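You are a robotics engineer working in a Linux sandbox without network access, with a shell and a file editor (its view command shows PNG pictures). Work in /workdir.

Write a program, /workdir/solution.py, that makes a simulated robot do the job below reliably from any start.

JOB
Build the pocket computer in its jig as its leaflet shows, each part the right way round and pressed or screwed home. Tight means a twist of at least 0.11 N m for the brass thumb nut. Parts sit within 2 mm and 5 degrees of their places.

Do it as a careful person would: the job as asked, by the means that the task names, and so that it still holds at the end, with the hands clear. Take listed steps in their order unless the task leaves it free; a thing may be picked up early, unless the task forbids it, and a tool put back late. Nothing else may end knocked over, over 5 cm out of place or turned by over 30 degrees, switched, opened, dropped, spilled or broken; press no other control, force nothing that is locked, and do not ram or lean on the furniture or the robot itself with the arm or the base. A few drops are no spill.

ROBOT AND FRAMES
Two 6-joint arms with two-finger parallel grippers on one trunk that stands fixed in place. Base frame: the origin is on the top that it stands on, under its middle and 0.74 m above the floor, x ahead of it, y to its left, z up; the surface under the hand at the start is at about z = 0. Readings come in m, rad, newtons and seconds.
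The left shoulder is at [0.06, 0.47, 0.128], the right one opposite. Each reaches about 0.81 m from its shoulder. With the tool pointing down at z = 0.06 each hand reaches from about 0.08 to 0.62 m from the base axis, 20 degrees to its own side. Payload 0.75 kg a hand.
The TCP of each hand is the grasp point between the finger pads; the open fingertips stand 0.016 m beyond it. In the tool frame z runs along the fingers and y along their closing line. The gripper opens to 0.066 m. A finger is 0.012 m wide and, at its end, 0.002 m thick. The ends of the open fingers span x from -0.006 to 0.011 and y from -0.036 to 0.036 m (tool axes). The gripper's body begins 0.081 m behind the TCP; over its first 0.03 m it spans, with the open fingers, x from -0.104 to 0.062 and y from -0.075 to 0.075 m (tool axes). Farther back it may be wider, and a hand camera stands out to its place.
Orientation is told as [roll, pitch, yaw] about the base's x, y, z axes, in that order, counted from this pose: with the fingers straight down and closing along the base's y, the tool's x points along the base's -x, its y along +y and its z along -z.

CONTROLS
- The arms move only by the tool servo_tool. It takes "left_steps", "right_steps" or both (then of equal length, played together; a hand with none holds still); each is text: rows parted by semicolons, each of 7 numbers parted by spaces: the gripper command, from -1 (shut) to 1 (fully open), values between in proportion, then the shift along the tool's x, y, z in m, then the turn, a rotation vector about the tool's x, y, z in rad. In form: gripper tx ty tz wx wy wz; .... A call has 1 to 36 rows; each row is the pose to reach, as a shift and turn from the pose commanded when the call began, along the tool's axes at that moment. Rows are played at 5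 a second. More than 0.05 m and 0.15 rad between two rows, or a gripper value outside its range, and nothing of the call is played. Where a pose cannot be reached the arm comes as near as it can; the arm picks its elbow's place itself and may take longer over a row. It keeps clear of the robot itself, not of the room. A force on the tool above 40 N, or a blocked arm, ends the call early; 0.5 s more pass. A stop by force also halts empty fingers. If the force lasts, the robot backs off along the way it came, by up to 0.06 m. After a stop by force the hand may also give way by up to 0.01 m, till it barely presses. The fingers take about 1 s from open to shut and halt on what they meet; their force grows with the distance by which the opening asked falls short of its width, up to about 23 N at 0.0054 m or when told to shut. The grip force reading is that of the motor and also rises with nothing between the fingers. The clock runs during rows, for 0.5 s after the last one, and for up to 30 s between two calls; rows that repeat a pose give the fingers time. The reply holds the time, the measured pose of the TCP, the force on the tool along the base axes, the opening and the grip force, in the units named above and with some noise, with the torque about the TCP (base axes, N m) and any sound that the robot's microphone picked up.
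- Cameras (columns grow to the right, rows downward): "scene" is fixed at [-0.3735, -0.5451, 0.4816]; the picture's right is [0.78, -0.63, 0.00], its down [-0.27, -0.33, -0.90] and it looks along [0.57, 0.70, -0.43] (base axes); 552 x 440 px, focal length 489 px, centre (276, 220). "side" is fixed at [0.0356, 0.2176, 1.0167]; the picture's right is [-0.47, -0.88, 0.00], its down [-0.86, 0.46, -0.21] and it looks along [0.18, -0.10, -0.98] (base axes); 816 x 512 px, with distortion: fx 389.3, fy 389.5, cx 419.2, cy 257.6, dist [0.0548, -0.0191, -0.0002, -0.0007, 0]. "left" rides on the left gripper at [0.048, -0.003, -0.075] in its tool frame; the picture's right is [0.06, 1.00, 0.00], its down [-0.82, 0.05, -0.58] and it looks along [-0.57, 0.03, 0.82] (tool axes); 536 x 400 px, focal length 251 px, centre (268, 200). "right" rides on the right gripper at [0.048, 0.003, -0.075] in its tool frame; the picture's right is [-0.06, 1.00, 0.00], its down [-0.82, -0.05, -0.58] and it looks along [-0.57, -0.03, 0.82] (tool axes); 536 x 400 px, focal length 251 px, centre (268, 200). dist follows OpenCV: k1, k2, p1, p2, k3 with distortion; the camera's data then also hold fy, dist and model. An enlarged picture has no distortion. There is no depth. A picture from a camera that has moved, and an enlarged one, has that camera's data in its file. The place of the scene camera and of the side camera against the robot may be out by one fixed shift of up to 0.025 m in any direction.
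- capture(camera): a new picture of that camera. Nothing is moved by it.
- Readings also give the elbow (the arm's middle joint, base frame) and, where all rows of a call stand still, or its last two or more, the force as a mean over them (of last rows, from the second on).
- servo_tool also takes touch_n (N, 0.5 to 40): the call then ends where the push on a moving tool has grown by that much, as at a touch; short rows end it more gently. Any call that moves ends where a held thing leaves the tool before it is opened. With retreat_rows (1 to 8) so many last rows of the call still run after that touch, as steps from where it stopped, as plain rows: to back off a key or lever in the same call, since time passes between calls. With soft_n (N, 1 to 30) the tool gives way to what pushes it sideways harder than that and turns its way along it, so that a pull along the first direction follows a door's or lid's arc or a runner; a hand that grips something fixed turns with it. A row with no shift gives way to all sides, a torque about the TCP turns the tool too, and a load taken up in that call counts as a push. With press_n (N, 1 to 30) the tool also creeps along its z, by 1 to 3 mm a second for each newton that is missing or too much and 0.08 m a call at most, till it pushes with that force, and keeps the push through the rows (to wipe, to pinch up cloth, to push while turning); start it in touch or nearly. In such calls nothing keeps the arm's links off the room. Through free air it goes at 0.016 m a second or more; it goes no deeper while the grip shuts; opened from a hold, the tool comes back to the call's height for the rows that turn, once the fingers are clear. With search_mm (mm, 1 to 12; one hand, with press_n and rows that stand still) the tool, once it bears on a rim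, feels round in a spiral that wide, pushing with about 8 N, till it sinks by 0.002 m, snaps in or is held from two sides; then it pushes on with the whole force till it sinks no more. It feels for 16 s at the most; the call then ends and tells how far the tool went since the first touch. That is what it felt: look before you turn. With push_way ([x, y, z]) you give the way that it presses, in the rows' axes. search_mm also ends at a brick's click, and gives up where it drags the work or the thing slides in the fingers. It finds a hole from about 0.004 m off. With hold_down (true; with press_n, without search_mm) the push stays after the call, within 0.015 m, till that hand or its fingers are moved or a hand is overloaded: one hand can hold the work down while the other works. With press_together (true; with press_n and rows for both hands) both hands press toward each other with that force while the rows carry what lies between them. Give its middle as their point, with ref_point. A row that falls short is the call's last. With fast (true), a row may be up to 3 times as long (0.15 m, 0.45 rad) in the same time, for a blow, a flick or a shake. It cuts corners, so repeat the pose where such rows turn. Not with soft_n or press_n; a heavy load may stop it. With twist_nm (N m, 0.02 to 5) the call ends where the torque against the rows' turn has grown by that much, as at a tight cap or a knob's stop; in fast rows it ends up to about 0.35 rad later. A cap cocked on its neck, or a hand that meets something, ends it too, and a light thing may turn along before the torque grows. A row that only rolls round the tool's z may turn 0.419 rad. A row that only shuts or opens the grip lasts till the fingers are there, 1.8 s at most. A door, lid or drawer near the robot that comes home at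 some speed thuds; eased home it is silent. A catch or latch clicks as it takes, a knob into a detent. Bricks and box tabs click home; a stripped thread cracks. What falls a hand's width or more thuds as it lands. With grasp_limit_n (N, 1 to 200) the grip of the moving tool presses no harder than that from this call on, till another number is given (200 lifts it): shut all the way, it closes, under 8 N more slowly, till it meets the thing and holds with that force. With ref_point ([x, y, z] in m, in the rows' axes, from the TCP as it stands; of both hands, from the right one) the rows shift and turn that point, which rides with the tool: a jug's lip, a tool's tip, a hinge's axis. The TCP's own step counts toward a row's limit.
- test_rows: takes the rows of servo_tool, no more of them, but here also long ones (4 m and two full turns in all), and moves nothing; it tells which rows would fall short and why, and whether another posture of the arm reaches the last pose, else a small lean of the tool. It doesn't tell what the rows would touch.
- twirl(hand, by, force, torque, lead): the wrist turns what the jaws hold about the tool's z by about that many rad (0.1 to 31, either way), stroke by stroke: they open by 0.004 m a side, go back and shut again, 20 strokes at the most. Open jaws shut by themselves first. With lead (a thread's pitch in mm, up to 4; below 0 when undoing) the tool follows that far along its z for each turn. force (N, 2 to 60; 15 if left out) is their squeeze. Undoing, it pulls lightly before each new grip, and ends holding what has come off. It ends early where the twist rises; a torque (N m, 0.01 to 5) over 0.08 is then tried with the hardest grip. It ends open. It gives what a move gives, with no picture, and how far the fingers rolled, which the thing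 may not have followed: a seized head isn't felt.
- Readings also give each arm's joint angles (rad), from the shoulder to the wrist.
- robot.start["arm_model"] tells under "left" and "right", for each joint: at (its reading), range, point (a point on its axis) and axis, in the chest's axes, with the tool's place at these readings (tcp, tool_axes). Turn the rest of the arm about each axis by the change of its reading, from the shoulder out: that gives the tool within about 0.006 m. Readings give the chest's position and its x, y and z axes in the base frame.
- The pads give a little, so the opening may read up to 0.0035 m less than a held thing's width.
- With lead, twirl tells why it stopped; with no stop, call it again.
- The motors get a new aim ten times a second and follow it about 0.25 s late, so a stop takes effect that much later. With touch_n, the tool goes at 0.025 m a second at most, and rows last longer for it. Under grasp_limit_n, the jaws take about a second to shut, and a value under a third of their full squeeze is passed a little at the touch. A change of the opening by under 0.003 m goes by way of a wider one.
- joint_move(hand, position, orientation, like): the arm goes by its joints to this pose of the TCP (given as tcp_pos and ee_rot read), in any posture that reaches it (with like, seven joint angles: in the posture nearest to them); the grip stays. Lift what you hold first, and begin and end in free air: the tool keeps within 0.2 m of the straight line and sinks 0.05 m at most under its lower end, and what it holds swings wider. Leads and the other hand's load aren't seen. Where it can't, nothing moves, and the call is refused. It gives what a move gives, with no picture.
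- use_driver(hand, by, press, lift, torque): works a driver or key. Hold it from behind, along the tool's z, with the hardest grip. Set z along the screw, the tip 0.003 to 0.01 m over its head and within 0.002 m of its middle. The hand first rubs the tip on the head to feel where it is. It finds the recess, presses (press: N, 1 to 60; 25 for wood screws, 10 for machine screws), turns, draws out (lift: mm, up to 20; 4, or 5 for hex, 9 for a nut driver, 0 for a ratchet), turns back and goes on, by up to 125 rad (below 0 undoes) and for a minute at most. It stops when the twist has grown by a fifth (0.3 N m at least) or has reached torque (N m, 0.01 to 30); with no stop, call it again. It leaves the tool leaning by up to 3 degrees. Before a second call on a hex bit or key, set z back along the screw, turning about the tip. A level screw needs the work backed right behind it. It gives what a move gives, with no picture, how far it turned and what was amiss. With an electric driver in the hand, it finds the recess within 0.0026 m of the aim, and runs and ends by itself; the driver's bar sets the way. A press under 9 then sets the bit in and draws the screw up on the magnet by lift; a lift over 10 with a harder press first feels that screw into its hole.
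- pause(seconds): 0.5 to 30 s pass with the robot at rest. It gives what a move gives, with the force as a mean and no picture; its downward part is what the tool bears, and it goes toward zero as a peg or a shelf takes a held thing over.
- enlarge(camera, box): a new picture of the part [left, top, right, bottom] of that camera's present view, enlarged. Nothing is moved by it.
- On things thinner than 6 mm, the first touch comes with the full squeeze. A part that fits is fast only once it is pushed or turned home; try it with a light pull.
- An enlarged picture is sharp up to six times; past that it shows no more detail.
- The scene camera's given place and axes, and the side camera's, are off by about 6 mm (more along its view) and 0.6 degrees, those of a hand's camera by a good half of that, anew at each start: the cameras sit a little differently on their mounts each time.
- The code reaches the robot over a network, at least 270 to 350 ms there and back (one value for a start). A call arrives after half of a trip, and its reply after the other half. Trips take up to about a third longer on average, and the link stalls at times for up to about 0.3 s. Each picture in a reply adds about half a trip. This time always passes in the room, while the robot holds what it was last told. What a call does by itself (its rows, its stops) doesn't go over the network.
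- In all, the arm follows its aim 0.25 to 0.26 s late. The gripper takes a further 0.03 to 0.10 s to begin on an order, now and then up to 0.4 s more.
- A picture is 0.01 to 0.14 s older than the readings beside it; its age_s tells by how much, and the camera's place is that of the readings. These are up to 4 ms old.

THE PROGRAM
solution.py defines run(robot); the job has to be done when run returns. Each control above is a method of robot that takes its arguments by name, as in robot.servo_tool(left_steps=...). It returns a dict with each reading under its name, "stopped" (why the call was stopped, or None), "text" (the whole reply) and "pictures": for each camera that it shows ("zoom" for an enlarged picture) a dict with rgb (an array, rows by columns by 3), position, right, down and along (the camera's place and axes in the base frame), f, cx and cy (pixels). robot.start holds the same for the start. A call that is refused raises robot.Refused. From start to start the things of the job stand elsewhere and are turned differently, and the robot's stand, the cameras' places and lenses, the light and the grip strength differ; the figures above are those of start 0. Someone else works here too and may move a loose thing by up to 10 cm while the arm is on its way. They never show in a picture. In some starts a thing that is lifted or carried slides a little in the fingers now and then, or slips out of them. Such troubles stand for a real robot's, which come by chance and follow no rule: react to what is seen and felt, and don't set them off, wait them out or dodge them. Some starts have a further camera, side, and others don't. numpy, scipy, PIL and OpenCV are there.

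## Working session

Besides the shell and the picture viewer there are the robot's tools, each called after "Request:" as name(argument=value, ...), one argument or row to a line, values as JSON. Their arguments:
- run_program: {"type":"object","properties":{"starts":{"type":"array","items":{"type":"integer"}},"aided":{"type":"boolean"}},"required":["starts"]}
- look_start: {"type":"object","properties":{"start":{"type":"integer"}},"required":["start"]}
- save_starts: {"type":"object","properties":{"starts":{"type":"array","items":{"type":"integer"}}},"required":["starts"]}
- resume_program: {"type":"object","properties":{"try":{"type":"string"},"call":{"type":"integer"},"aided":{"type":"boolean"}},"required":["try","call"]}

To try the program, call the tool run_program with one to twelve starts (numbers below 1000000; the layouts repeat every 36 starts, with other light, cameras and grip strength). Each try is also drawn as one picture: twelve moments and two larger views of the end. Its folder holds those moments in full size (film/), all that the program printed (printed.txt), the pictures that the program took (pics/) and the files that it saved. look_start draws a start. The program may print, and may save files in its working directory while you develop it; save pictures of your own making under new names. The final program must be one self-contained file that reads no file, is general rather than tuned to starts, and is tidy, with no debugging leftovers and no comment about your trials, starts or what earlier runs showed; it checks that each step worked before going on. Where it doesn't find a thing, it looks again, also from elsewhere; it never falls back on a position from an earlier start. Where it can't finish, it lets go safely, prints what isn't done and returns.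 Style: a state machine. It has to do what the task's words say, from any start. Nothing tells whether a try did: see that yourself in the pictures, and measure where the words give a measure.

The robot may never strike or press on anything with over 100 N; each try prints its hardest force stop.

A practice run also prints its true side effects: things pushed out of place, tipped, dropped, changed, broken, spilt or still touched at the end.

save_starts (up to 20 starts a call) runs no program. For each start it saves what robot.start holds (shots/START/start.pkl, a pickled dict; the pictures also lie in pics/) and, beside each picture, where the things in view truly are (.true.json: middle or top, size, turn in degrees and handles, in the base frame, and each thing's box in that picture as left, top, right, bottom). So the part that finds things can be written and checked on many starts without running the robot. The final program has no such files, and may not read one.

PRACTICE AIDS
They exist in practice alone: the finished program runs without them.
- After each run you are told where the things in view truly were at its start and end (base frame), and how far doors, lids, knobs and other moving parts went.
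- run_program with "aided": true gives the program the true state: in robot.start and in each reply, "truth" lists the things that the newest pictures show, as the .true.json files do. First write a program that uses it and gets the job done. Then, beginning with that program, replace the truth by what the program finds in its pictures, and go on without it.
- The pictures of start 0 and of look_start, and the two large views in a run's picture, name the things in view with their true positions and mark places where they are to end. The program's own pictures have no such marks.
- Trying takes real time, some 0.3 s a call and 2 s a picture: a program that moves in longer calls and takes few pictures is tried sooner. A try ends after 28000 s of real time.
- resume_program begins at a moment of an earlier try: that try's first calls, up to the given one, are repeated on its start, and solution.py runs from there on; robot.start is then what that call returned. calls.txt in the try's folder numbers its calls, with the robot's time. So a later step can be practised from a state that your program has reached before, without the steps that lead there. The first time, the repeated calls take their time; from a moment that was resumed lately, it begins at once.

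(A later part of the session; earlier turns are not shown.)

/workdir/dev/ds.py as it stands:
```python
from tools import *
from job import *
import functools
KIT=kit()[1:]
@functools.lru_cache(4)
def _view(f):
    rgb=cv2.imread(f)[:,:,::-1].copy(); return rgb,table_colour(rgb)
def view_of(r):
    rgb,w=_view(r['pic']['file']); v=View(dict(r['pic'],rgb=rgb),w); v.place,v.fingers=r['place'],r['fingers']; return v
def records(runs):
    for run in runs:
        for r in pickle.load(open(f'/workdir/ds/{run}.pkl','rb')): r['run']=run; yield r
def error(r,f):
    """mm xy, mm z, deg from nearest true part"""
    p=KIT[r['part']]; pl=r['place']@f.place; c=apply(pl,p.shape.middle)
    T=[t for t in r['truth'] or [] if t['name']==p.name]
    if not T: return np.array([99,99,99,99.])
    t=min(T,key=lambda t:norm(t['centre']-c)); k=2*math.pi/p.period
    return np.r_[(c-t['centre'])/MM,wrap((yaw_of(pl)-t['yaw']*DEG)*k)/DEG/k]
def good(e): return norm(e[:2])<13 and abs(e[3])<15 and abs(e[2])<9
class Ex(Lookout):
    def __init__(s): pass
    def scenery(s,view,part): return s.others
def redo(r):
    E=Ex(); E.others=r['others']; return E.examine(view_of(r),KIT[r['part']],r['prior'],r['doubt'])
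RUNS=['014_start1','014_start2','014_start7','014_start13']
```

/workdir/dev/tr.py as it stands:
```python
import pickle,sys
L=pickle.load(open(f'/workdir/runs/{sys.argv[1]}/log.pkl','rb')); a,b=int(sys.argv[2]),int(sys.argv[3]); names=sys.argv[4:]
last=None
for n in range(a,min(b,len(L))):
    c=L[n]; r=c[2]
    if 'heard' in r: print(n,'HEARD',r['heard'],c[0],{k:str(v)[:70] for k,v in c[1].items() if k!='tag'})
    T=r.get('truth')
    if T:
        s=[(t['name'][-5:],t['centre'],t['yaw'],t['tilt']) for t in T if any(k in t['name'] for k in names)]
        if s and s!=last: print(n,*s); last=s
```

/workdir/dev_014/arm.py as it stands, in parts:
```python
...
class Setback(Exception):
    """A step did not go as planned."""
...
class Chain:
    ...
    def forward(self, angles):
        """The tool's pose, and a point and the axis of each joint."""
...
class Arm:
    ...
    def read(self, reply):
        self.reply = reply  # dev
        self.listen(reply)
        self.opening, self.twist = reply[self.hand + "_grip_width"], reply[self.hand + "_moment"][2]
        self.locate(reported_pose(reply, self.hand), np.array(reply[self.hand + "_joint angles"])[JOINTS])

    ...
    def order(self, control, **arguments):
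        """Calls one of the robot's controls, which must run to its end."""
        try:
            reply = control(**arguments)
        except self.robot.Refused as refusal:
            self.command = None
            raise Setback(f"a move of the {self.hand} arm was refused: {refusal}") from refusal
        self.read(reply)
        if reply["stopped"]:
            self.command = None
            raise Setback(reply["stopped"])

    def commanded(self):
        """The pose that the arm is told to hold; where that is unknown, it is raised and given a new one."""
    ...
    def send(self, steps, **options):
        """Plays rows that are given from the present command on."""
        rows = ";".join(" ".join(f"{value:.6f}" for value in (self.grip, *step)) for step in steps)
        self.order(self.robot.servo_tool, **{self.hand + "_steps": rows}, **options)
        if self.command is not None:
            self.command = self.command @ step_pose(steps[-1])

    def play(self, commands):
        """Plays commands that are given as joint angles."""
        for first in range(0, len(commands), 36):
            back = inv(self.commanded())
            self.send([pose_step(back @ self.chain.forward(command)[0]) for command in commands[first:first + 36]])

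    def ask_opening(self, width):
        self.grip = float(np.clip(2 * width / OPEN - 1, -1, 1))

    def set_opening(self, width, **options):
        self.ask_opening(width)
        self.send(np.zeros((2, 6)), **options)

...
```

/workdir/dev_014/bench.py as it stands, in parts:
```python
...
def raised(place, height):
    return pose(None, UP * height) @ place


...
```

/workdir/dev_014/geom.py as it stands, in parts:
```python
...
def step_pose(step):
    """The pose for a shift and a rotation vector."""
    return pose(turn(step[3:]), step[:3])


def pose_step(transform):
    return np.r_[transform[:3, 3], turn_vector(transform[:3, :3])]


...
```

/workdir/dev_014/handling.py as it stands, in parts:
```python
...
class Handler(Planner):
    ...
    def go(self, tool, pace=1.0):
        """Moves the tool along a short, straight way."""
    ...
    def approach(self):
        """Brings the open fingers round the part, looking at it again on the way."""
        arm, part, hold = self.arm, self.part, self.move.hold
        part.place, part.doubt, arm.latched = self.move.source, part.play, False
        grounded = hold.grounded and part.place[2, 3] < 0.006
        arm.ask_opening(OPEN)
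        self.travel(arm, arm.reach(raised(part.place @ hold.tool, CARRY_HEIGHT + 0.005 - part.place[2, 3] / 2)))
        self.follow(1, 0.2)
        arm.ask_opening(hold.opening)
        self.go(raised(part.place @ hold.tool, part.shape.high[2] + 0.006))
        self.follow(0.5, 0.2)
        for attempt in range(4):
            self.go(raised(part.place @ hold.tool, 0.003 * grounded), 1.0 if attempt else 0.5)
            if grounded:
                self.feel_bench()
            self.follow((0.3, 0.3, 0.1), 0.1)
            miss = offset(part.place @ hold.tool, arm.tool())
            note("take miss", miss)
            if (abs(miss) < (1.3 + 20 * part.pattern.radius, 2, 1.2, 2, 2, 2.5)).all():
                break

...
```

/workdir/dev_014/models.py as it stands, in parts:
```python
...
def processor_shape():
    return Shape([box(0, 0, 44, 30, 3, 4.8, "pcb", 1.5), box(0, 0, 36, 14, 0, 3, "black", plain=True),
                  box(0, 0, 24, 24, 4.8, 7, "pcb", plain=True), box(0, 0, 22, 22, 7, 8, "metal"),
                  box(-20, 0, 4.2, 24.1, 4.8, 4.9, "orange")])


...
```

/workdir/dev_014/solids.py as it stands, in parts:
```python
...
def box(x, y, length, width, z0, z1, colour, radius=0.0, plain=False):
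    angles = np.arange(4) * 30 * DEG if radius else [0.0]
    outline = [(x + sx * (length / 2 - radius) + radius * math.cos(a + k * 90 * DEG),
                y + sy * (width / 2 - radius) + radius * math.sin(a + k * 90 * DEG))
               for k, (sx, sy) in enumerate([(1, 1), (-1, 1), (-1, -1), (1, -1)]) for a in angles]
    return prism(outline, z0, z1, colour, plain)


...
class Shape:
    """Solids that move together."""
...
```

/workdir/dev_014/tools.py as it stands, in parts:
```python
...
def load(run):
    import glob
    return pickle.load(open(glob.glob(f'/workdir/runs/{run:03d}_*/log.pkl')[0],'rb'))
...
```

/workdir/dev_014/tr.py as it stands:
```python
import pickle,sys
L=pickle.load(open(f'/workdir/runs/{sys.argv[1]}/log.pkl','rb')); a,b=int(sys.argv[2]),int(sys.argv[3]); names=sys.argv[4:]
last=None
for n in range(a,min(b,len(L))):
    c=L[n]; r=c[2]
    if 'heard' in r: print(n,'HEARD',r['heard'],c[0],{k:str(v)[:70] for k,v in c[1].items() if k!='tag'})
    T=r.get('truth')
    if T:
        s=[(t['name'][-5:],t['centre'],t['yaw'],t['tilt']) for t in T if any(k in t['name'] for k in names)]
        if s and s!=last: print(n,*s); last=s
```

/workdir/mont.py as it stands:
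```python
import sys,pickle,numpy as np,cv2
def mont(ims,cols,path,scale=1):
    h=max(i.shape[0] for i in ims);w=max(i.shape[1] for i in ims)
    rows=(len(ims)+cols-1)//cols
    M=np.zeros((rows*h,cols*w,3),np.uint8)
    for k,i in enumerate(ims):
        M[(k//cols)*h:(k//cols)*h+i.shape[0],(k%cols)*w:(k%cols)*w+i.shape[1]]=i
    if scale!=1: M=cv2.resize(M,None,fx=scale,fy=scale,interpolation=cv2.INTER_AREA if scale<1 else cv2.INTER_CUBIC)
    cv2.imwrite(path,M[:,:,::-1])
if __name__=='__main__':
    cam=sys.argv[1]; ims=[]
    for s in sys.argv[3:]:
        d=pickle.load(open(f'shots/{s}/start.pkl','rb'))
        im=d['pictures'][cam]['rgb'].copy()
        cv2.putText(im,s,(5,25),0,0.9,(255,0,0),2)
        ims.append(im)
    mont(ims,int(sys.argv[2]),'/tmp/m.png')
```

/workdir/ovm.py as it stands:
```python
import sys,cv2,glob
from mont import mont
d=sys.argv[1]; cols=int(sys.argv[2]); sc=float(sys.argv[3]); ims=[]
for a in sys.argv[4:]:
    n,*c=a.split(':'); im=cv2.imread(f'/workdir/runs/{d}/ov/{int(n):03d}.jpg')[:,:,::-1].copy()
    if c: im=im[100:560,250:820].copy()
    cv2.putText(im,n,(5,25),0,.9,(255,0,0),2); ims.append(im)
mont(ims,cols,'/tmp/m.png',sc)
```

View /tmp/m.png

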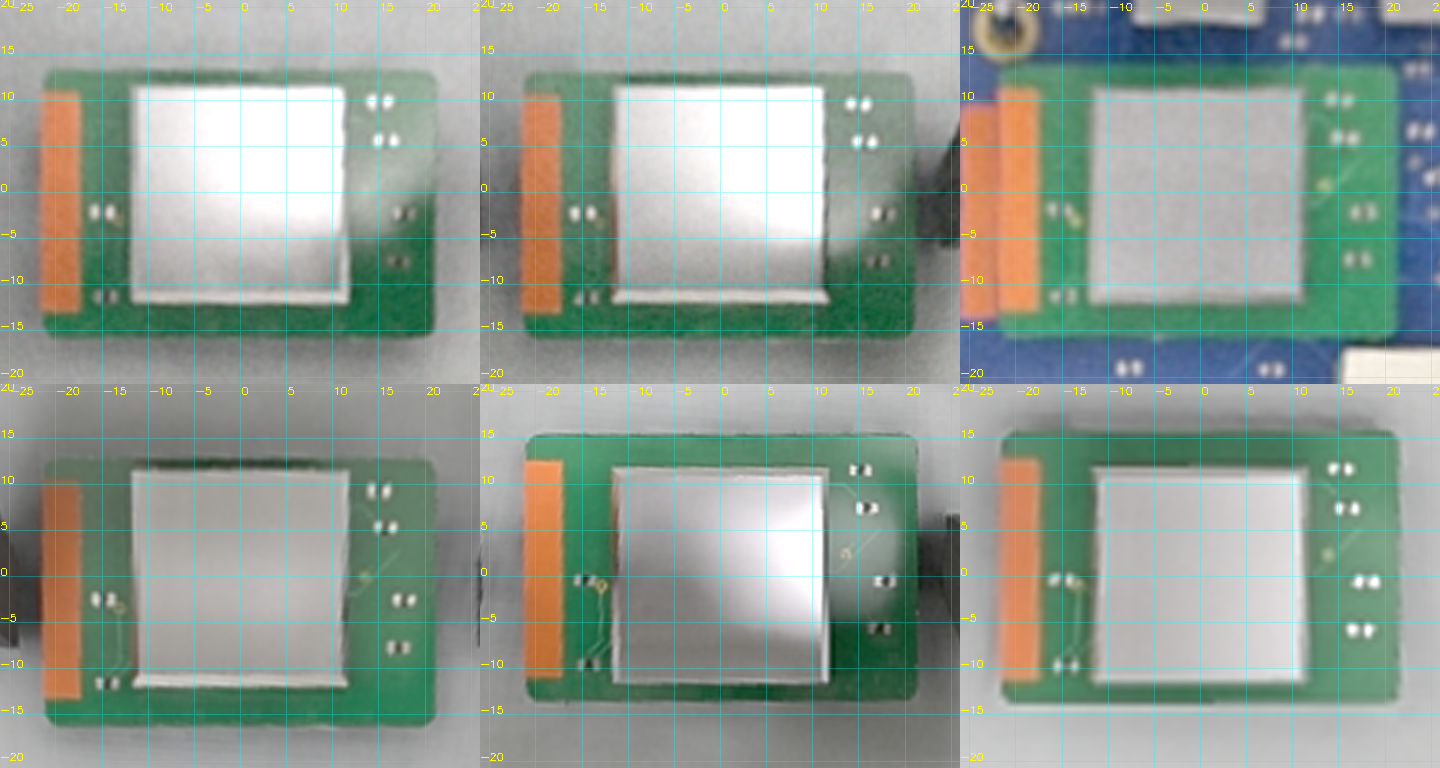

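```bash
cd /workdir/dev; cat > s6.py <<'E'
from ds import *
R=[r for r in records(RUNS) if r['part']==1 and r['who']!='adopt_best' and good(error(r,r['old']))][::2]
for size,z0,z1 in ((22,7,8),(23,7,8),(23.4,7,7.8),(23.7,7,7.6),(24,7,7.4),(23.7,6.6,7.6),(24,6.5,7.5)):
    KIT[1].shape=Shape([box(0, 0, 44, 30, 3, 4.8, "pcb", 1.5), box(0, 0, 36, 14, 0, 3, "black", plain=True),
                  box(0, 0, 24, 24, 4.8, z0, "pcb", plain=True), box(0, 0, size, size, z0, z1, "metal"),
                  box(-20, 0, 4.2, 24.1, 4.8, 4.9, "orange")])
    F=[redo(r) for r in R]; print(size,z0,z1,len(F),np.percentile([f.support for f in F],[0,10,50,90]))
E
python s6.py
```

```text
22 7 8 40 [0.59 0.68 0.85 0.91]
23 7 8 40 [0.5  0.71 0.88 1.  ]
23.4 7 7.8 40 [0.6  0.71 0.9  0.97]
23.7 7 7.6 40 [0.66 0.69 0.88 0.94]
24 7 7.4 40 [0.55 0.71 0.86 0.93]
23.7 6.6 7.6 40 [0.6  0.71 0.88 0.93]
24 6.5 7.5 40 [0.55 0.64 0.85 0.93]
```

```bash
cd /workdir/dev; python - <<'E'
s=open('models.py').read()
s=s.replace('box(0, 0, 22, 22, 7, 8, "metal")','box(0, 0, 23.3, 23.3, 7, 7.8, "metal")')
open('models.py','w').write(s)
s=open('arm.py').read()
s=s.replace('''        if reply["stopped"]:
            self.command = None
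            raise Setback(reply["stopped"])
''','''        if reply["stopped"] or "out of reach" in reply["text"]:
            self.command = None
            raise Setback(reply["stopped"] or f"the {self.hand} arm fell short of a pose")
''')
a=s.index('    def play(self'); b=s.index('    def ask_opening')
s=s[:a]+'''    def play(self, commands):
        """Plays commands that are given as joint angles, with rows in between where they lie far apart."""
        poses = [self.commanded()]
        for command in commands:
            way = pose_step(inv(poses[-1]) @ self.chain.forward(command)[0])
            count = 1 + int(max(norm(way[:3]) / 0.048, norm(way[3:]) / 0.145))
            poses += [poses[-1] @ step_pose(way * (k + 1) / count) for k in range(count)]
        for first in range(1, len(poses), 36):
            back = inv(self.command)
            self.send([pose_step(back @ each) for each in poses[first:first + 36]])

'''+s[b:]
open('arm.py','w').write(s)
s=open('handling.py').read()
s=s.replace('''self.go(raised(part.place @ hold.tool, 0.003 * grounded), 1.0 if attempt else 0.5)''','''self.go(raised(part.place @ hold.tool, (0.003 - min(part.place[2, 3], 0)) * grounded), 1.0 if attempt else 0.5)''')
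open('handling.py','w').write(s)
E
cd /workdir; grep -n "#4[2-9][0-9] " runs/014_start13/out.txt | grep -v "held\|jig " | cut -c1-150 | head -70
```

```text
454:#420 misfit [ 0.19  0.3   4.6   0.22  0.49 -0.18] 
455:#420 truth [('ium cell', [0.212, 0.028, 0.021], -90.0, 2), ('ium cell', [0.212, -0.028, 0.022], -90.0, 3)] 
456:#421 HEARD snap 
457:#421 push 7 [-1.25  0.79 -3.98  0.14 -0.94  0.13] F[-2.  7.  7.] Mz -0.18 w16.7 
458:#425 STATE State.INSPECT lithium cell 
460:#426 INSPECT lithium cell [0.83 s0.76 n38 l0.90 v1.00 f1.0] [-0.54 -0.13  0.33 -0.   -0.6  -0.12] True  o184
461:#426 truth [('ium cell', [0.212, 0.028, 0.021], -90.0, 2), ('ium cell', [0.212, -0.028, 0.021], -90.0, 2)] 
462:#426 STATE State.NEXT_PART lithium cell 
463:#426 STATE State.PLAN middle frame 
464:#426 plan left 0 0.00 False [198.53 276.2   -1.58] [238.31   1.35   8.9 ] 
466:#428 base back shell [0.00 s0.83 n642 l0.00 v0.00 f0.0] [-0.06  0.01  0.   -0.   -0.   -0.03]  o186
467:#428 STATE State.TAKE middle frame 
468:#430 follow middle frame [0.94 s1.00 n532 l0.88 v0.55 f1.0] [-4.26 -5.52  0.75 -0.4   0.16 -1.39]  o187
469:#432 follow middle frame [0.93 s1.00 n491 l0.87 v0.45 f1.0] [0.11 0.53 0.27 0.03 0.01 0.03]  o188
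470:#434 follow middle frame [0.92 s1.00 n537 l0.85 v0.33 f1.0] [-0.28 -0.01 -0.07 -0.    0.02  0.03]  o189
471:#434 take miss [-0.62  1.2  -0.25 -0.03 -0.04 -0.05] 
472:#435 closed 15.20 
473:#436 gripped middle frame [0.89 s0.97 n510 l0.82 v0.32 f1.0] [-0.17  1.19  0.01  0.01  0.04  0.01]  o190
474:#436 STATE State.INSERT middle frame 
477:#439 misfit [-0.05  3.28 52.94  0.22 -0.22  0.2 ] 
478:#439 truth [('le frame', [0.249, 0.001, 0.073], -90.0, 0)] 
481:#441 misfit [-3.08  1.59 21.97  0.01  0.    0.09] 
482:#441 truth [('le frame', [0.247, 0.004, 0.043], -90.0, 0)] 
485:#443 misfit [-3.39  1.37 18.8   0.09 -0.11  0.11] 
486:#443 truth [('le frame', [0.247, 0.004, 0.039], -90.0, 0)] 
489:#445 misfit [-3.51  1.17 16.84 -0.06  0.17 -0.01] 
490:#445 truth [('le frame', [0.246, 0.004, 0.037], -90.0, 0)] 
493:#447 misfit [-0.78  1.87 17.33  0.03 -0.17 -0.07] 
494:#447 truth [('le frame', [0.247, 0.002, 0.038], -90.0, 0)] 
497:#449 misfit [ 0.49  2.71 17.23  0.28 -0.43  0.  ] 
498:#449 truth [('le frame', [0.248, 0.001, 0.038], -90.0, 0)] 
499:#450 push 4 [  0.07  -1.18 -14.67   0.33  -0.08   0.34] F[ 1. -2.  5.] Mz 0.04 w15.2 
500:#451 push 4 [ -0.05  -1.17 -14.7    0.1   -0.08   0.22] F[-1.  2.  7.] Mz -0.18 w15.2 
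501:#452 push 7 [ -0.18  -1.15 -14.55  -0.19  -0.08   0.22] F[-1.  3. 11.] Mz -0.03 w15.2 
504:#453 misfit [-0.82  0.16 14.94  0.1   0.06 -0.24] 
505:#453 truth [('le frame', [0.245, 0.002, 0.035], -90.0, 0)] 
506:#453 PECK failed [0. 0.] 
509:#456 misfit [-1.36  0.4  17.52 -0.13 -0.18 -0.09] 
510:#456 truth [('le frame', [0.246, 0.002, 0.038], -90.0, 1)] 
513:#458 misfit [-0.19  1.62 17.66  0.17 -0.5  -0.09] 
514:#458 truth [('le frame', [0.247, 0.001, 0.038], -90.0, 1)] 
517:#460 misfit [-0.5   1.16 16.01 -0.02 -0.31 -0.11] 
518:#460 truth [('le frame', [0.246, 0.001, 0.037], -90.0, 0)] 
521:#462 misfit [-0.88  1.44 15.84  0.1  -0.3  -0.13] 
522:#462 truth [('le frame', [0.247, 0.002, 0.036], -90.0, 0)] 
523:#463 push 4 [ -0.39  -0.08 -14.89  -0.23  -0.33   0.13] F[ 2. -3.  7.] Mz -0.05 w15.2 
524:#464 push 4 [ -0.49  -0.09 -14.88  -0.29  -0.44   0.13] F[ 1. -2.  7.] Mz -0.02 w15.2 
525:#465 push 7 [ -0.49  -0.09 -14.78  -0.29  -0.44   0.14] F[0. 1. 8.] Mz -0.22 w15.2 
528:#466 misfit [ 0.04  1.77 14.46  0.19  0.13 -0.01] 
529:#466 truth [('le frame', [0.247, 0.001, 0.035], -90.0, 0)] 
530:#466 PECK failed [0. 0.] 
533:#469 misfit [-1.83  2.27 18.94  0.45  0.07 -0.11] 
534:#469 truth [('le frame', [0.247, 0.003, 0.039], -90.0, 0)] 
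537:#471 misfit [-0.89 -0.45 16.93 -0.17 -0.33 -0.07] 
538:#471 truth [('le frame', [0.245, 0.002, 0.037], -90.0, 1)] 
541:#473 misfit [ 0.73  1.15 20.79  0.06 -0.49 -0.1 ] 
542:#473 truth [('le frame', [0.246, 0.0, 0.041], -90.0, 1)] 
543:#474 push 4 [  0.66  -2.15 -15.15   0.1    0.17   0.12] F[-0.  1.  2.] Mz 0.05 w15.2 
544:#475 push 4 [ -0.17  -1.58 -14.85  -0.14   0.     0.12] F[ 1. -1.  8.] Mz -0.01 w15.2 
545:#476 push 7 [ -0.31  -1.47 -14.9   -0.43   0.     0.12] F[-1.  3. 10.] Mz -0.16 w15.2 
548:#477 misfit [-0.92  1.33 14.73  0.38  0.13  0.07] 
549:#477 truth [('le frame', [0.246, 0.002, 0.035], -90.0, 0)] 
550:#477 PECK failed [0. 1.] 
553:#480 misfit [-1.45  0.19 17.31  0.15  0.14 -0.04] 
554:#480 truth [('le frame', [0.246, 0.003, 0.038], -90.0, 0)] 
557:#482 misfit [ 1.3   0.02 17.64  0.11 -0.54  0.08] 
558:#482 truth [('le frame', [0.245, 0.0, 0.038], -90.0, 1)] 
561:#484 misfit [-0.68 -1.05 16.93 -0.25 -0.   -0.2 ] 
562:#484 truth [('le frame', [0.244, 0.002, 0.038], -90.0, 1)] 
563:#485 push 4 [ -1.73  -0.81 -14.98   0.11  -0.02   0.17] F[-0.  1.  1.] Mz -0.13 w15.2 
```

```bash
cd /workdir; grep "#4[89][0-9] " runs/014_start13/out.txt | cut -c1-170 | head -36; python dev/tr.py 014_start13 426 499 shell | cut -c1-100; python ovm.py 014_start13 2 0.75 186 204 207 208
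```

```text
#480 held middle frame [0.77 s0.94 n501 l0.62 v0.32 f1.0] [0.77 s0.94 n501 l0.62 v0.32 f1.0] [-0.18 -0.02  0.05 -0.11  0.95  0.08]  o223
#480 jig [0.00 s0.74 n402 l0.00 v0.00 f0.0] [-0.17  0.37 -0.32 -0.04  0.01 -0.03]  o224
#480 misfit [-1.45  0.19 17.31  0.15  0.14 -0.04] 
#480 truth [('le frame', [0.246, 0.003, 0.038], -90.0, 0)] 
#482 held middle frame [0.77 s0.93 n504 l0.63 v0.32 f1.0] [0.77 s0.93 n502 l0.63 v0.32 f1.0] [-0.19 -0.03  0.04 -0.1   0.96  0.08]  o225
#482 jig [0.00 s0.67 n369 l0.00 v0.00 f0.0] [-0.31  0.19 -0.14 -0.04  0.06 -0.04]  o226
#482 misfit [ 1.3   0.02 17.64  0.11 -0.54  0.08] 
#482 truth [('le frame', [0.245, 0.0, 0.038], -90.0, 1)] 
#484 held middle frame [0.79 s0.94 n495 l0.66 v0.32 f1.0] [0.79 s0.95 n498 l0.66 v0.32 f1.0] [-0.18 -0.02  0.04 -0.11  0.96  0.08]  o227
#484 jig [0.00 s0.73 n367 l0.00 v0.00 f0.0] [-0.08  0.21 -0.41  0.01  0.01 -0.05]  o228
#484 misfit [-0.68 -1.05 16.93 -0.25 -0.   -0.2 ] 
#484 truth [('le frame', [0.244, 0.002, 0.038], -90.0, 1)] 
#485 push 4 [ -1.73  -0.81 -14.98   0.11  -0.02   0.17] F[-0.  1.  1.] Mz -0.13 w15.2 
#486 push 4 [ -1.52  -0.88 -14.42   0.04   0.25  -0.13] F[-3.  7.  2.] Mz -0.05 w15.2 
#487 push 7 [-1.22 -1.61 -9.69  0.01  0.77  0.1 ] F[-1.  2.  2.] Mz 0.01 w15.2 
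#488 push 4 [-0.94 -1.31 -3.6   0.37  0.25  0.19] F[ 2. -6.  2.] Mz 0.12 w15.2 
#489 push 4 [-0.71 -0.59 -1.15  0.22  0.43  0.3 ] F[-1.  1.  2.] Mz -0.03 w15.2 
#490 push 4 [-1.21 -0.4  -0.26  0.1   0.37  0.26] F[-1.  0.  4.] Mz 0.02 w15.2 
#491 push 4 [-1.03 -0.4   0.01 -0.2   0.26  0.21] F[ 2. -4. 11.] Mz -0.14 w15.2 
#492 push 7 [-1.02 -0.39  0.11 -0.08  0.37  0.2 ] F[-3.  6.  8.] Mz -0.16 w15.2 
#493 held middle frame [0.72 s0.87 n450 l0.60 v0.32 f1.0] [0.72 s0.87 n450 l0.60 v0.31 f1.0] [-0.15  0.01  0.07  0.08  0.78 -0.01]  o229
#493 jig [0.00 s0.57 n371 l0.00 v0.00 f0.0] [-0.93  0.18  0.22  0.01  0.15 -0.01]  o230
#493 misfit [ 0.59  0.2  -0.49  0.29 -0.04 -0.23] 
#493 truth [('le frame', [0.245, 0.001, 0.021], -90.0, 0)] 
#497 STATE State.INSPECT middle frame 
#498 jig [0.00 s0.67 n448 l0.00 v0.00 f0.0] [-0.59 -0.31 -0.11 -0.01  0.04 -0.11]  o231
#498 INSPECT middle frame [0.77 s0.90 n395 l0.66 v0.47 f1.0] [ 0.77  0.15 -0.55  0.48  0.11 -0.1 ] False  o232
#498 truth [('le frame', [0.245, 0.001, 0.021], -90.0, 0)] 
#498 STATE State.NEXT_PART middle frame 
#498 STATE State.PLAN brass thumb nut 
#498 plan right 0 0.09 False [ 177.1  -260.3    -0.01] [238.18  63.41  31.9 ] 
426 ('shell', [0.245, 0.0, 0.023], -90.0, 0)
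487 ('shell', [0.245, 0.001, 0.023], -90.0, 0)
```

View /tmp/m.png

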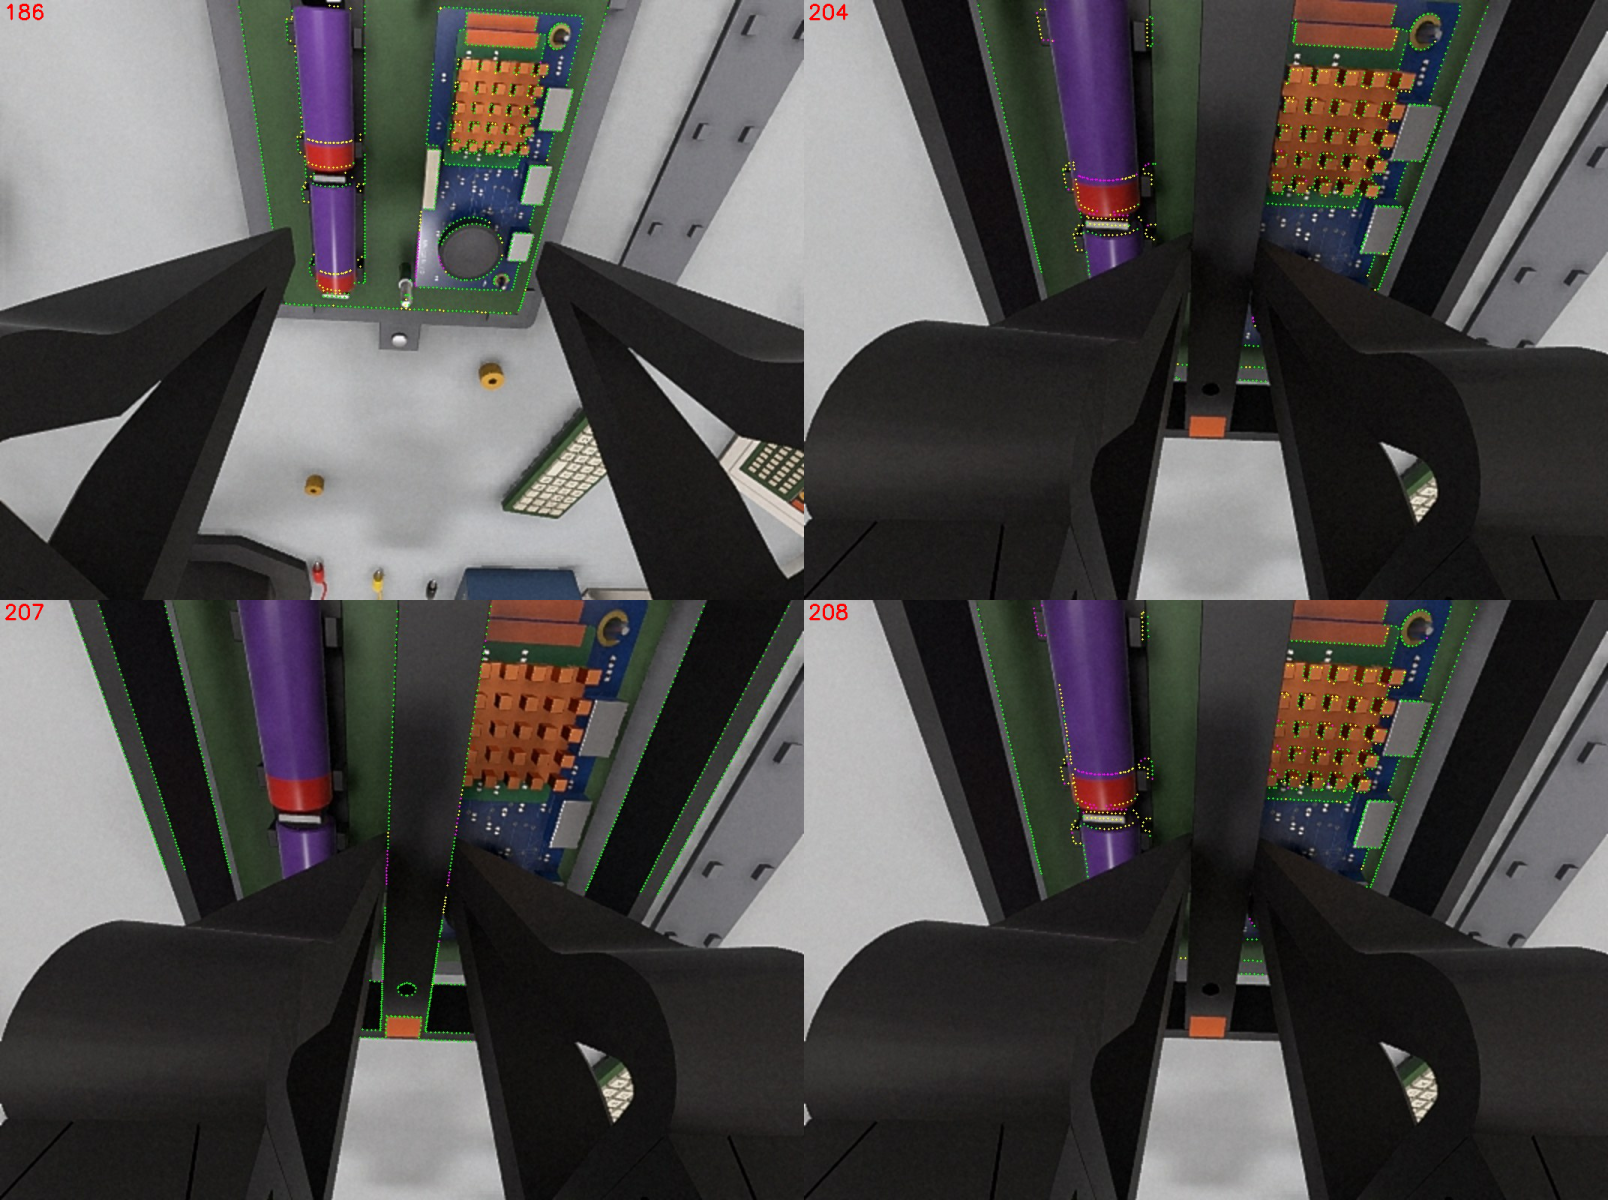

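```bash
cd /workdir/dev; cat ba.py; cd ..; grep -h "base back\|base main" runs/014_start13/out.txt runs/014_start1/out.txt | cut -c1-110; python - <<'E'
import pickle
L=pickle.load(open('/workdir/runs/014_start13/log.pkl','rb'))
for t in L[637][2]['truth']: print({k:v for k,v in t.items() if k!='box'})
E
```

```text
from tools import *
def ba(build,par,free,obs,iters=((4,2),(3,1.2),(3,1),(2,.7),(2,.6)),sig=1.5,verbose=True):
    """obs: list of dict(views=[(view,shift)], P=pose, others=[])"""
    par=dict(par); p0=dict(par); n=len(free)
    for reach,tol in iters:
        S=build(**par); Sp=[build(**{**par,k:par[k]+.05}) for k in free]
        rows=[];offs=[];trs=[]
        for gi,o in enumerate(obs):
            for v,sh in o['views']:
                P=sh@o['P']; ol=Outline(v,S,P,o.get('others',[]),spacing=3,most=1500)
                if len(ol.points)<5: continue
                sc=math.sqrt(v.f/251)
                off,tr=ol.offsets(P,math.ceil(reach*sc)); J=ol.jacobian(P)
                a,b=S.edges[ol.edge,0],S.edges[ol.edge,1]; t=(((ol.points-a)*(b-a)).sum(1)/((b-a)**2).sum(1))[:,None]
                R=np.zeros((len(off),n+6*len(obs))); R[:,n+6*gi:n+6*gi+6]=J*np.r_[[MM]*3,[DEG]*3]
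                for k,s in enumerate(Sp):
                    R[:,k]=((s.edges[ol.edge,0]*(1-t)+s.edges[ol.edge,1]*t-ol.points)*J[:,:3]).sum(1)/.05
                rows.append(R/sc);offs.append(off/sc);trs.append(tr)
        R=np.vstack(rows);off=np.concatenate(offs);tr=np.concatenate(trs)
        pw=np.r_[np.full(n,1/sig**2),np.full(6*len(obs),.1)]; away=np.r_[[par[k]-p0[k] for k in free],np.zeros(6*len(obs))]
        x=np.zeros(R.shape[1])
        for _ in range(8):
            m=off-R@x; w=tr/(1+(m/tol)**2)**2
            N=R.T@(R*w[:,None])+np.diag(pw); x=np.linalg.solve(N,R.T@(w*off)-pw*away)
        for k,name in enumerate(free): par[name]+=x[k]
        for gi,o in enumerate(obs): o['P']=o['P']@step_pose(x[n+6*gi:n+6*gi+6]*np.r_[[MM]*3,[DEG]*3])
    sd=np.sqrt(np.diag(inv(N)))
    if verbose:
        print('support',np.mean((tr>.2)&(abs(m)<.9)).round(2),'rms',np.sqrt((w*m*m).sum()/w.sum()).round(3))
        print(', '.join(f'{k}={par[k]:.2f}({sd[i]:.2f})' for i,k in enumerate(free)))
    return par
def obs_of(g,P): return dict(views=[(v,inv(camT(p))@g['T']) for v,p in zip(g['views'],g['pics'])],P=P,tag=g['tag'])
def cone(x,y,d0,d1,z0,z1,c): return Solid([(x+a,y+b,z0) for a,b in circle(d0)],[(x+a,y+b,z1) for a,b in circle(d1)],c)
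#56 base back shell [0.00 s0.98 n302 l0.00 v0.00 f0.0] [ 0.05 -0.01  0.    0.    0.   -0.01]  o013
#89 base main board [0.00 s0.98 n290 l0.00 v0.00 f0.0] [-0.   -0.04 -0.   -0.   -0.   -0.01]  o029
#103 base main board [0.00 s0.98 n280 l0.00 v0.00 f0.0] [-0.02 -0.   -0.   -0.   -0.    0.03]  o036
#132 base main board [0.00 s0.91 n338 l0.00 v0.00 f0.0] [-0.22 -0.15  0.   -0.    0.   -0.2 ]  o052
#187 base main board [0.00 s0.71 n316 l0.00 v0.00 f0.0] [ 0.18 -0.09 -0.   -0.   -0.    0.23]  o074
#232 base main board [0.00 s0.71 n308 l0.00 v0.00 f0.0] [ 0.1   0.04 -0.   -0.   -0.    0.19]  o090
#286 base main board [0.00 s0.71 n338 l0.00 v0.00 f0.0] [ 0.07 -0.03 -0.    0.   -0.    0.07]  o109
#317 base main board [0.00 s0.87 n343 l0.00 v0.00 f0.0] [ 0.03 -0.02  0.    0.   -0.   -0.05]  o126
#348 base back shell [0.00 s0.88 n562 l0.00 v0.00 f0.0] [ 0.   -0.04  0.   -0.   -0.    0.12]  o144
#358 base back shell [0.00 s0.85 n560 l0.00 v0.00 f0.0] [-0.   -0.06  0.   -0.   -0.    0.07]  o148
#389 base back shell [0.00 s0.92 n534 l0.00 v0.00 f0.0] [ 0.02 -0.04  0.   -0.    0.   -0.  ]  o164
#428 base back shell [0.00 s0.83 n642 l0.00 v0.00 f0.0] [-0.06  0.01  0.   -0.   -0.   -0.03]  o186
#501 base back shell [0.00 s0.82 n604 l0.00 v0.00 f0.0] [-0.01  0.04  0.    0.    0.   -0.03]  o234
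#637 base back shell [0.00 s0.83 n614 l0.00 v0.00 f0.0] [-0.03  0.03 -0.   -0.   -0.   -0.09]  o264
#657 base back shell [0.00 s0.81 n611 l0.00 v0.00 f0.0] [-0.02 -0.03  0.   -0.   -0.    0.  ]  o267
#687 base back shell [0.00 s0.82 n588 l0.00 v0.00 f0.0] [ 0.   -0.02  0.   -0.   -0.    0.02]  o270
#707 base back shell [0.00 s0.81 n611 l0.00 v0.00 f0.0] [-0.01 -0.02  0.   -0.   -0.    0.01]  o273
#726 base back shell [0.00 s0.81 n614 l0.00 v0.00 f0.0] [ 0.02 -0.02  0.   -0.   -0.    0.02]  o276
#744 base back shell [0.00 s0.75 n623 l0.00 v0.00 f0.0] [-0.04 -0.01  0.   -0.   -0.   -0.01]  o279
#764 base back shell [0.00 s0.75 n596 l0.00 v0.00 f0.0] [-0.07 -0.    0.   -0.   -0.   -0.02]  o282
#56 base back shell [0.00 s0.97 n270 l0.00 v0.00 f0.0] [-0.04 -0.04  0.   -0.   -0.    0.03]  o013
#86 base main board [0.00 s0.99 n274 l0.00 v0.00 f0.0] [-0.03  0.    0.   -0.    0.   -0.07]  o029
#110 base main board [0.00 s0.94 n327 l0.00 v0.00 f0.0] [ 0.    0.01 -0.   -0.    0.   -0.01]  o043
#135 base main board [0.00 s0.74 n390 l0.00 v0.00 f0.0] [ 0.41  0.13  0.    0.   -0.    0.22]  o057
#187 base back shell [0.00 s0.81 n571 l0.00 v0.00 f0.0] [-0.01  0.03  0.   -0.    0.    0.08]  o089
#200 base back shell [0.00 s0.83 n697 l0.00 v0.00 f0.0] [-0.    0.05  0.   -0.    0.    0.01]  o094
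#261 base back shell [0.00 s0.85 n519 l0.00 v0.00 f0.0] [ 0.    0.04  0.    0.   -0.    0.02]  o118
#332 base back shell [0.00 s0.85 n517 l0.00 v0.00 f0.0] [ 0.01  0.04  0.    0.   -0.    0.  ]  o136
#369 base back shell [0.00 s0.86 n521 l0.00 v0.00 f0.0] [-0.01  0.01  0.    0.   -0.    0.01]  o149
#493 base back shell [0.00 s0.85 n531 l0.00 v0.00 f0.0] [ 0.01  0.03  0.    0.   -0.   -0.  ]  o176
{'name': 'main board', 'centre': [0.275, 0.001, 0.018], 'size': [0.112, 0.05, 0.009], 'yaw': -90.0, 'tilt': 0, 'foot_top_z': [0.013, 0.022]}
{'name': 'round speaker', 'centre': [0.272, -0.029, 0.021], 'size': [0.028, 0.028, 0.012], 'yaw': -99.0, 'tilt': 0, 'foot_top_z': [0.015, 0.027]}
{'name': 'middle frame', 'centre': [0.245, 0.001, 0.021], 'size': [0.15, 0.128, 0.023], 'yaw': -90.0, 'tilt': 0, 'foot_top_z': [0.009, 0.032]}
{'name': 'processor module', 'centre': [0.272, 0.028, 0.02], 'size': [0.044, 0.03, 0.008], 'yaw': -90.0, 'tilt': 0, 'foot_top_z': [0.016, 0.024]}
{'name': 'copper heat sink', 'centre': [0.272, 0.028, 0.027], 'size': [0.028, 0.028, 0.01], 'yaw': -90.0, 'tilt': 0, 'foot_top_z': [0.022, 0.032]}
{'name': 'lithium cell', 'centre': [0.212, 0.029, 0.021], 'size': [0.05, 0.018, 0.018], 'yaw': -90.0, 'tilt': 2, 'foot_top_z': [0.012, 0.031]}
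{'name': 'lithium cell', 'centre': [0.212, -0.027, 0.021], 'size': [0.05, 0.018, 0.018], 'yaw': -90.0, 'tilt': 2, 'foot_top_z': [0.011, 0.031]}
{'name': 'brass thumb nut', 'centre': [0.245, 0.063, 0.037], 'size': [0.015, 0.015, 0.011], 'yaw': 83.0, 'tilt': 0, 'foot_top_z': [0.032, 0.043]}
{'name': 'brass thumb nut', 'centre': [0.305, -0.126, 0.006], 'size': [0.015, 0.015, 0.011], 'yaw': 33.0, 'tilt': 0, 'foot_top_z': [0.0, 0.011]}
{'name': 'screen unit', 'centre': [0.365, 0.201, 0.006], 'size': [0.15, 0.056, 0.012], 'yaw': 102.0, 'tilt': 0, 'foot_top_z': [0.0, 0.012]}
{'name': 'keyboard unit', 'centre': [0.389, -0.22, 0.006], 'size': [0.15, 0.056, 0.013], 'yaw': -103.0, 'tilt': 0, 'foot_top_z': [0.0, 0.013]}
{'name': 'back shell', 'centre': [0.245, 0.001, 0.023], 'size': [0.15, 0.128, 0.036], 'yaw': -90.0, 'tilt': 0, 'foot_top_z': [0.005, 0.041]}
{'name': 'yellow banana plug', 'centre': [0.241, -0.458, 0.006], 'size': [0.011, 0.011, 0.046], 'yaw': -1.0, 'tilt': 90, 'foot_top_z': [0.0, 0.011]}
{'name': 'red banana plug', 'centre': [0.175, -0.438, 0.006], 'size': [0.011, 0.011, 0.046], 'yaw': -1.0, 'tilt': 90, 'foot_top_z': [0.0, 0.011]}
{'name': 'black banana plug', 'centre': [0.305, -0.483, 0.006], 'size': [0.011, 0.011, 0.046], 'yaw': -1.0, 'tilt': 90, 'foot_top_z': [0.0, 0.011]}
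{'name': 'pocket computer leaflet', 'centre': [0.577, -0.006, 0.133], 'size': [0.42, 0.193, 0.265], 'yaw': -83.0, 'tilt': 0, 'foot_top_z': [0.0, 0.265]}
```

```bash
cd /workdir; cat > dev/tr.py <<'E'
import pickle,sys
L=pickle.load(open(f'/workdir/runs/{sys.argv[1]}/log.pkl','rb')); a,b=int(sys.argv[2]),int(sys.argv[3]); names=sys.argv[4:]
last=None
for n in range(a,min(b,len(L))):
    c=L[n]; r=c[2]; T=r.get('truth'); h='left' if 'left' in str(c[1]) else 'right'
    s=[f"{t['name'][-4:]}({t['centre'][0]*1e3:.0f},{t['centre'][1]*1e3:.0f} z{t['foot_top_z'][0]*1e3:.0f}/{t['centre'][2]*1e3:.0f}/{t['foot_top_z'][1]*1e3:.0f} y{t['yaw']:.0f} t{t['tilt']})" for t in T or [] if any(k in t['name'] for k in names) and t['centre'][2]<.05 and t['centre'][2]>.014]
    if (s and s!=last) or 'heard' in r: print(n,*s,r.get('heard',''),'F',r.get(h+'_mean force',r.get(h+'_force',[0]*3))[2],'w',r.get(h+'_grip_width')); last=s
E
python dev/tr.py 014_start13 118 330 proc sink | head -90
```

```text
119 dule(273,27 z24/28/32 y-90 t0)  F -1.4 w 0.0428
121 dule(272,27 z20/25/29 y-90 t1)  F -1.5 w 0.0428
122 dule(272,27 z21/25/29 y-90 t0)  F 0 w None
123 dule(270,27 z17/21/26 y-90 t2)  F 1.62 w 0.0428
124 dule(271,27 z15/19/24 y-90 t2)  F 3.05 w 0.0428
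125 dule(272,28 z14/19/23 y-90 t1) snap F 5.69 w 0.0428
126 dule(271,28 z15/19/24 y-90 t1)  F -1.4 w 0.0428
127 dule(271,28 z15/19/23 y-90 t0)  F -1.0 w 0.0508
144 dule(271,28 z15/19/23 y-90 t0) sink(272,29 z30/35/41 y180 t0)  F -1.5 w 0.0273
145 dule(271,28 z15/19/23 y-90 t0) sink(272,28 z30/35/41 y180 t0)  F 0 w None
146 dule(271,28 z15/19/23 y-90 t0) sink(272,29 z27/33/38 y-180 t1)  F -0.3 w 0.0273
148 dule(271,28 z15/19/23 y-90 t0) sink(271,27 z27/32/37 y-180 t1)  F -0.7 w 0.0273
150 dule(271,28 z15/19/23 y-90 t0) sink(271,28 z28/33/38 y-180 t1)  F -1.8 w 0.0273
151 dule(271,28 z15/19/23 y-90 t0) sink(271,27 z28/33/38 y-180 t1)  F 0 w None
152 dule(271,28 z15/19/23 y-90 t0) sink(271,27 z27/33/38 y-180 t0)  F -1.1 w 0.0273
154 dule(271,28 z15/19/23 y-90 t0) sink(271,26 z25/30/35 y-180 t1)  F 1.49 w 0.0273
155 dule(271,27 z15/19/23 y-90 t0) sink(271,27 z24/29/34 y-180 t1)  F 1.94 w 0.0273
156 dule(271,27 z15/19/23 y-90 t0) sink(271,27 z23/28/33 y-180 t1)  F 2.17 w 0.0273
157 dule(271,27 z15/19/23 y-90 t0) sink(271,26 z22/27/32 y-180 t1)  F 1.89 w 0.0273
158 dule(271,27 z15/19/23 y-90 t0) sink(271,27 z22/27/32 y-180 t1)  F 2.39 w 0.0273
159 dule(271,27 z14/19/23 y-90 t0) sink(271,27 z20/26/31 y-180 t1) snap, pop F 2.87 w 0.0273
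160 dule(271,27 z14/18/23 y-90 t0) sink(271,27 z20/26/31 y-180 t0)  F 5.72 w 0.0273
163 dule(271,27 z14/18/23 y-90 t0) sink(271,27 z20/26/31 y-180 t1)  F 9.12 w 0.0273
165 dule(271,27 z14/18/23 y-90 t0) sink(271,27 z20/25/31 y-180 t0)  F 11.72 w 0.0273
166 dule(271,27 z14/18/22 y-90 t0) sink(271,27 z20/25/30 y-180 t0)  F 16.52 w 0.0273
171 dule(271,26 z14/18/22 y-90 t0) sink(271,26 z20/25/30 y-180 t0)  F 11.3 w 0.0273
172 dule(271,27 z14/19/23 y-90 t0) sink(271,27 z21/26/31 y-180 t0)  F -0.6 w 0.0273
199 dule(271,25 z24/29/33 y-179 t1) sink(271,26 z31/36/41 y91 t1)  F -1.6 w 0.0273
200 dule(271,26 z25/29/33 y-179 t1) sink(271,26 z31/36/41 y91 t1)  F 0 w None
201 dule(271,27 z22/26/30 y-180 t0) sink(271,27 z28/33/38 y90 t0)  F -0.2 w 0.0273
202 dule(271,28 z22/26/30 y-180 t0) sink(271,28 z28/33/38 y90 t0)  F 0 w None
203 dule(270,27 z19/23/27 y-179 t0) sink(270,27 z25/30/36 y91 t0)  F 2.08 w 0.0273
204 dule(270,26 z18/23/27 y-179 t1) sink(270,26 z25/30/35 y90 t1)  F 3.46 w 0.0273
205 dule(271,26 z18/23/27 y-180 t1) sink(271,27 z24/30/35 y90 t1)  F 8.3 w 0.0273
207 dule(271,27 z18/23/27 y-180 t1) sink(271,27 z24/30/35 y90 t1)  F 8.25 w 0.0273
208 dule(271,27 z18/22/27 y-180 t1) sink(271,27 z24/30/35 y90 t1)  F 11.16 w 0.0273
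209 dule(271,27 z17/22/27 y-179 t2) sink(271,27 z23/29/35 y90 t2)  F 13.82 w 0.0273
210 dule(271,27 z17/22/27 y-179 t3) sink(271,27 z23/29/34 y91 t2)  F 14.43 w 0.0273
211 dule(271,27 z16/21/27 y-180 t3) sink(271,27 z23/29/34 y90 t3)  F 21.12 w 0.0273
212 dule(271,27 z16/21/27 y-180 t3) sink(271,27 z23/28/34 y90 t3)  F 25.48 w 0.0273
213 dule(271,27 z16/21/27 y-179 t3) sink(270,27 z23/28/34 y90 t3)  F 26.96 w 0.0273
216 dule(270,26 z16/22/27 y-180 t3) sink(270,26 z23/29/34 y90 t3)  F 12.9 w 0.0273
217 dule(270,26 z17/22/27 y-180 t3) sink(270,26 z23/29/35 y90 t3)  F -1.0 w 0.0273
246 dule(271,28 z25/30/35 y-90 t2) sink(271,28 z31/37/42 y-180 t2)  F 1.4 w 0.0273
247 dule(271,28 z25/30/34 y-90 t2) sink(271,28 z31/37/42 y-180 t2)  F 0 w None
248 dule(270,26 z21/26/30 y-90 t1) sink(270,26 z27/33/38 y-180 t1)  F -1.1 w 0.0273
249 dule(270,26 z21/26/30 y-90 t1) sink(270,26 z28/33/38 y-180 t1)  F 0 w None
250 dule(271,27 z21/26/30 y-90 t1) sink(271,27 z28/33/38 y-180 t1)  F 1.0 w 0.0273
252 dule(270,26 z18/23/27 y-90 t1) sink(270,26 z24/30/35 y-180 t1)  F 2.51 w 0.0273
253 dule(271,26 z16/21/25 y-90 t1) sink(271,26 z23/28/33 y-180 t1)  F 2.1 w 0.0273
254 dule(271,27 z15/20/24 y-90 t1) sink(271,27 z22/27/32 y-180 t1)  F 2.88 w 0.0273
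255 dule(271,27 z15/20/24 y-90 t1) sink(271,27 z21/27/32 y-180 t1)  F 3.94 w 0.0273
256 dule(271,27 z14/18/23 y-90 t1) sink(271,27 z20/26/31 y-180 t1)  F 9.35 w 0.0273
257 dule(271,27 z14/18/23 y-90 t0) sink(271,27 z20/26/31 y-180 t0)  F 5.85 w 0.0273
258 dule(271,27 z14/18/23 y-89 t0) sink(271,27 z20/26/31 y-180 t0)  F 9.23 w 0.0273
260 dule(271,27 z14/18/23 y-89 t0) sink(271,27 z20/25/31 y-180 t0)  F 11.63 w 0.0273
261 dule(271,27 z14/18/23 y-89 t0) sink(271,27 z20/25/31 y-179 t0)  F 10.93 w 0.0273
262 dule(271,27 z14/18/22 y-90 t0) sink(271,27 z20/25/31 y-180 t0)  F 15.18 w 0.0273
264 dule(271,27 z14/18/22 y-89 t0) sink(271,27 z20/25/30 y-179 t0)  F 22.55 w 0.0273
268 dule(271,26 z14/18/22 y-89 t0) sink(271,26 z20/25/30 y-179 t0)  F 12.1 w 0.0273
269 dule(271,27 z14/18/22 y-89 t0) sink(271,27 z21/26/31 y-179 t0)  F -0.9 w 0.0273
270 dule(271,24 z14/21/29 y-89 t10) pop F -0.6 w 0.0273
304 dule(271,24 z14/21/29 y-89 t10) sink(272,27 z30/36/41 y-90 t2)  F -1.3 w 0.0273
306 dule(271,24 z14/21/29 y-89 t10) sink(271,28 z28/33/39 y-90 t2)  F 0.5 w 0.0273
307 dule(271,24 z14/21/29 y-89 t10) sink(272,28 z28/33/39 y-90 t2)  F 0 w None
308 dule(271,25 z16/21/26 y-92 t3) sink(270,25 z26/31/36 y-90 t1)  F 1.76 w 0.0273
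309 dule(272,25 z16/21/26 y-90 t3) sink(272,25 z24/29/34 y-90 t1)  F 3.38 w 0.0273
310 dule(271,27 z15/20/24 y-89 t1) sink(271,26 z22/27/32 y-90 t1) snap F 4.68 w 0.0273
311 dule(271,27 z16/20/25 y-89 t1) sink(271,26 z22/27/32 y-90 t1)  F -1.54 w 0.0273
312 dule(271,27 z16/20/24 y-90 t0) sink(271,27 z22/27/32 y-90 t0)  F -0.33 w 0.0353
```

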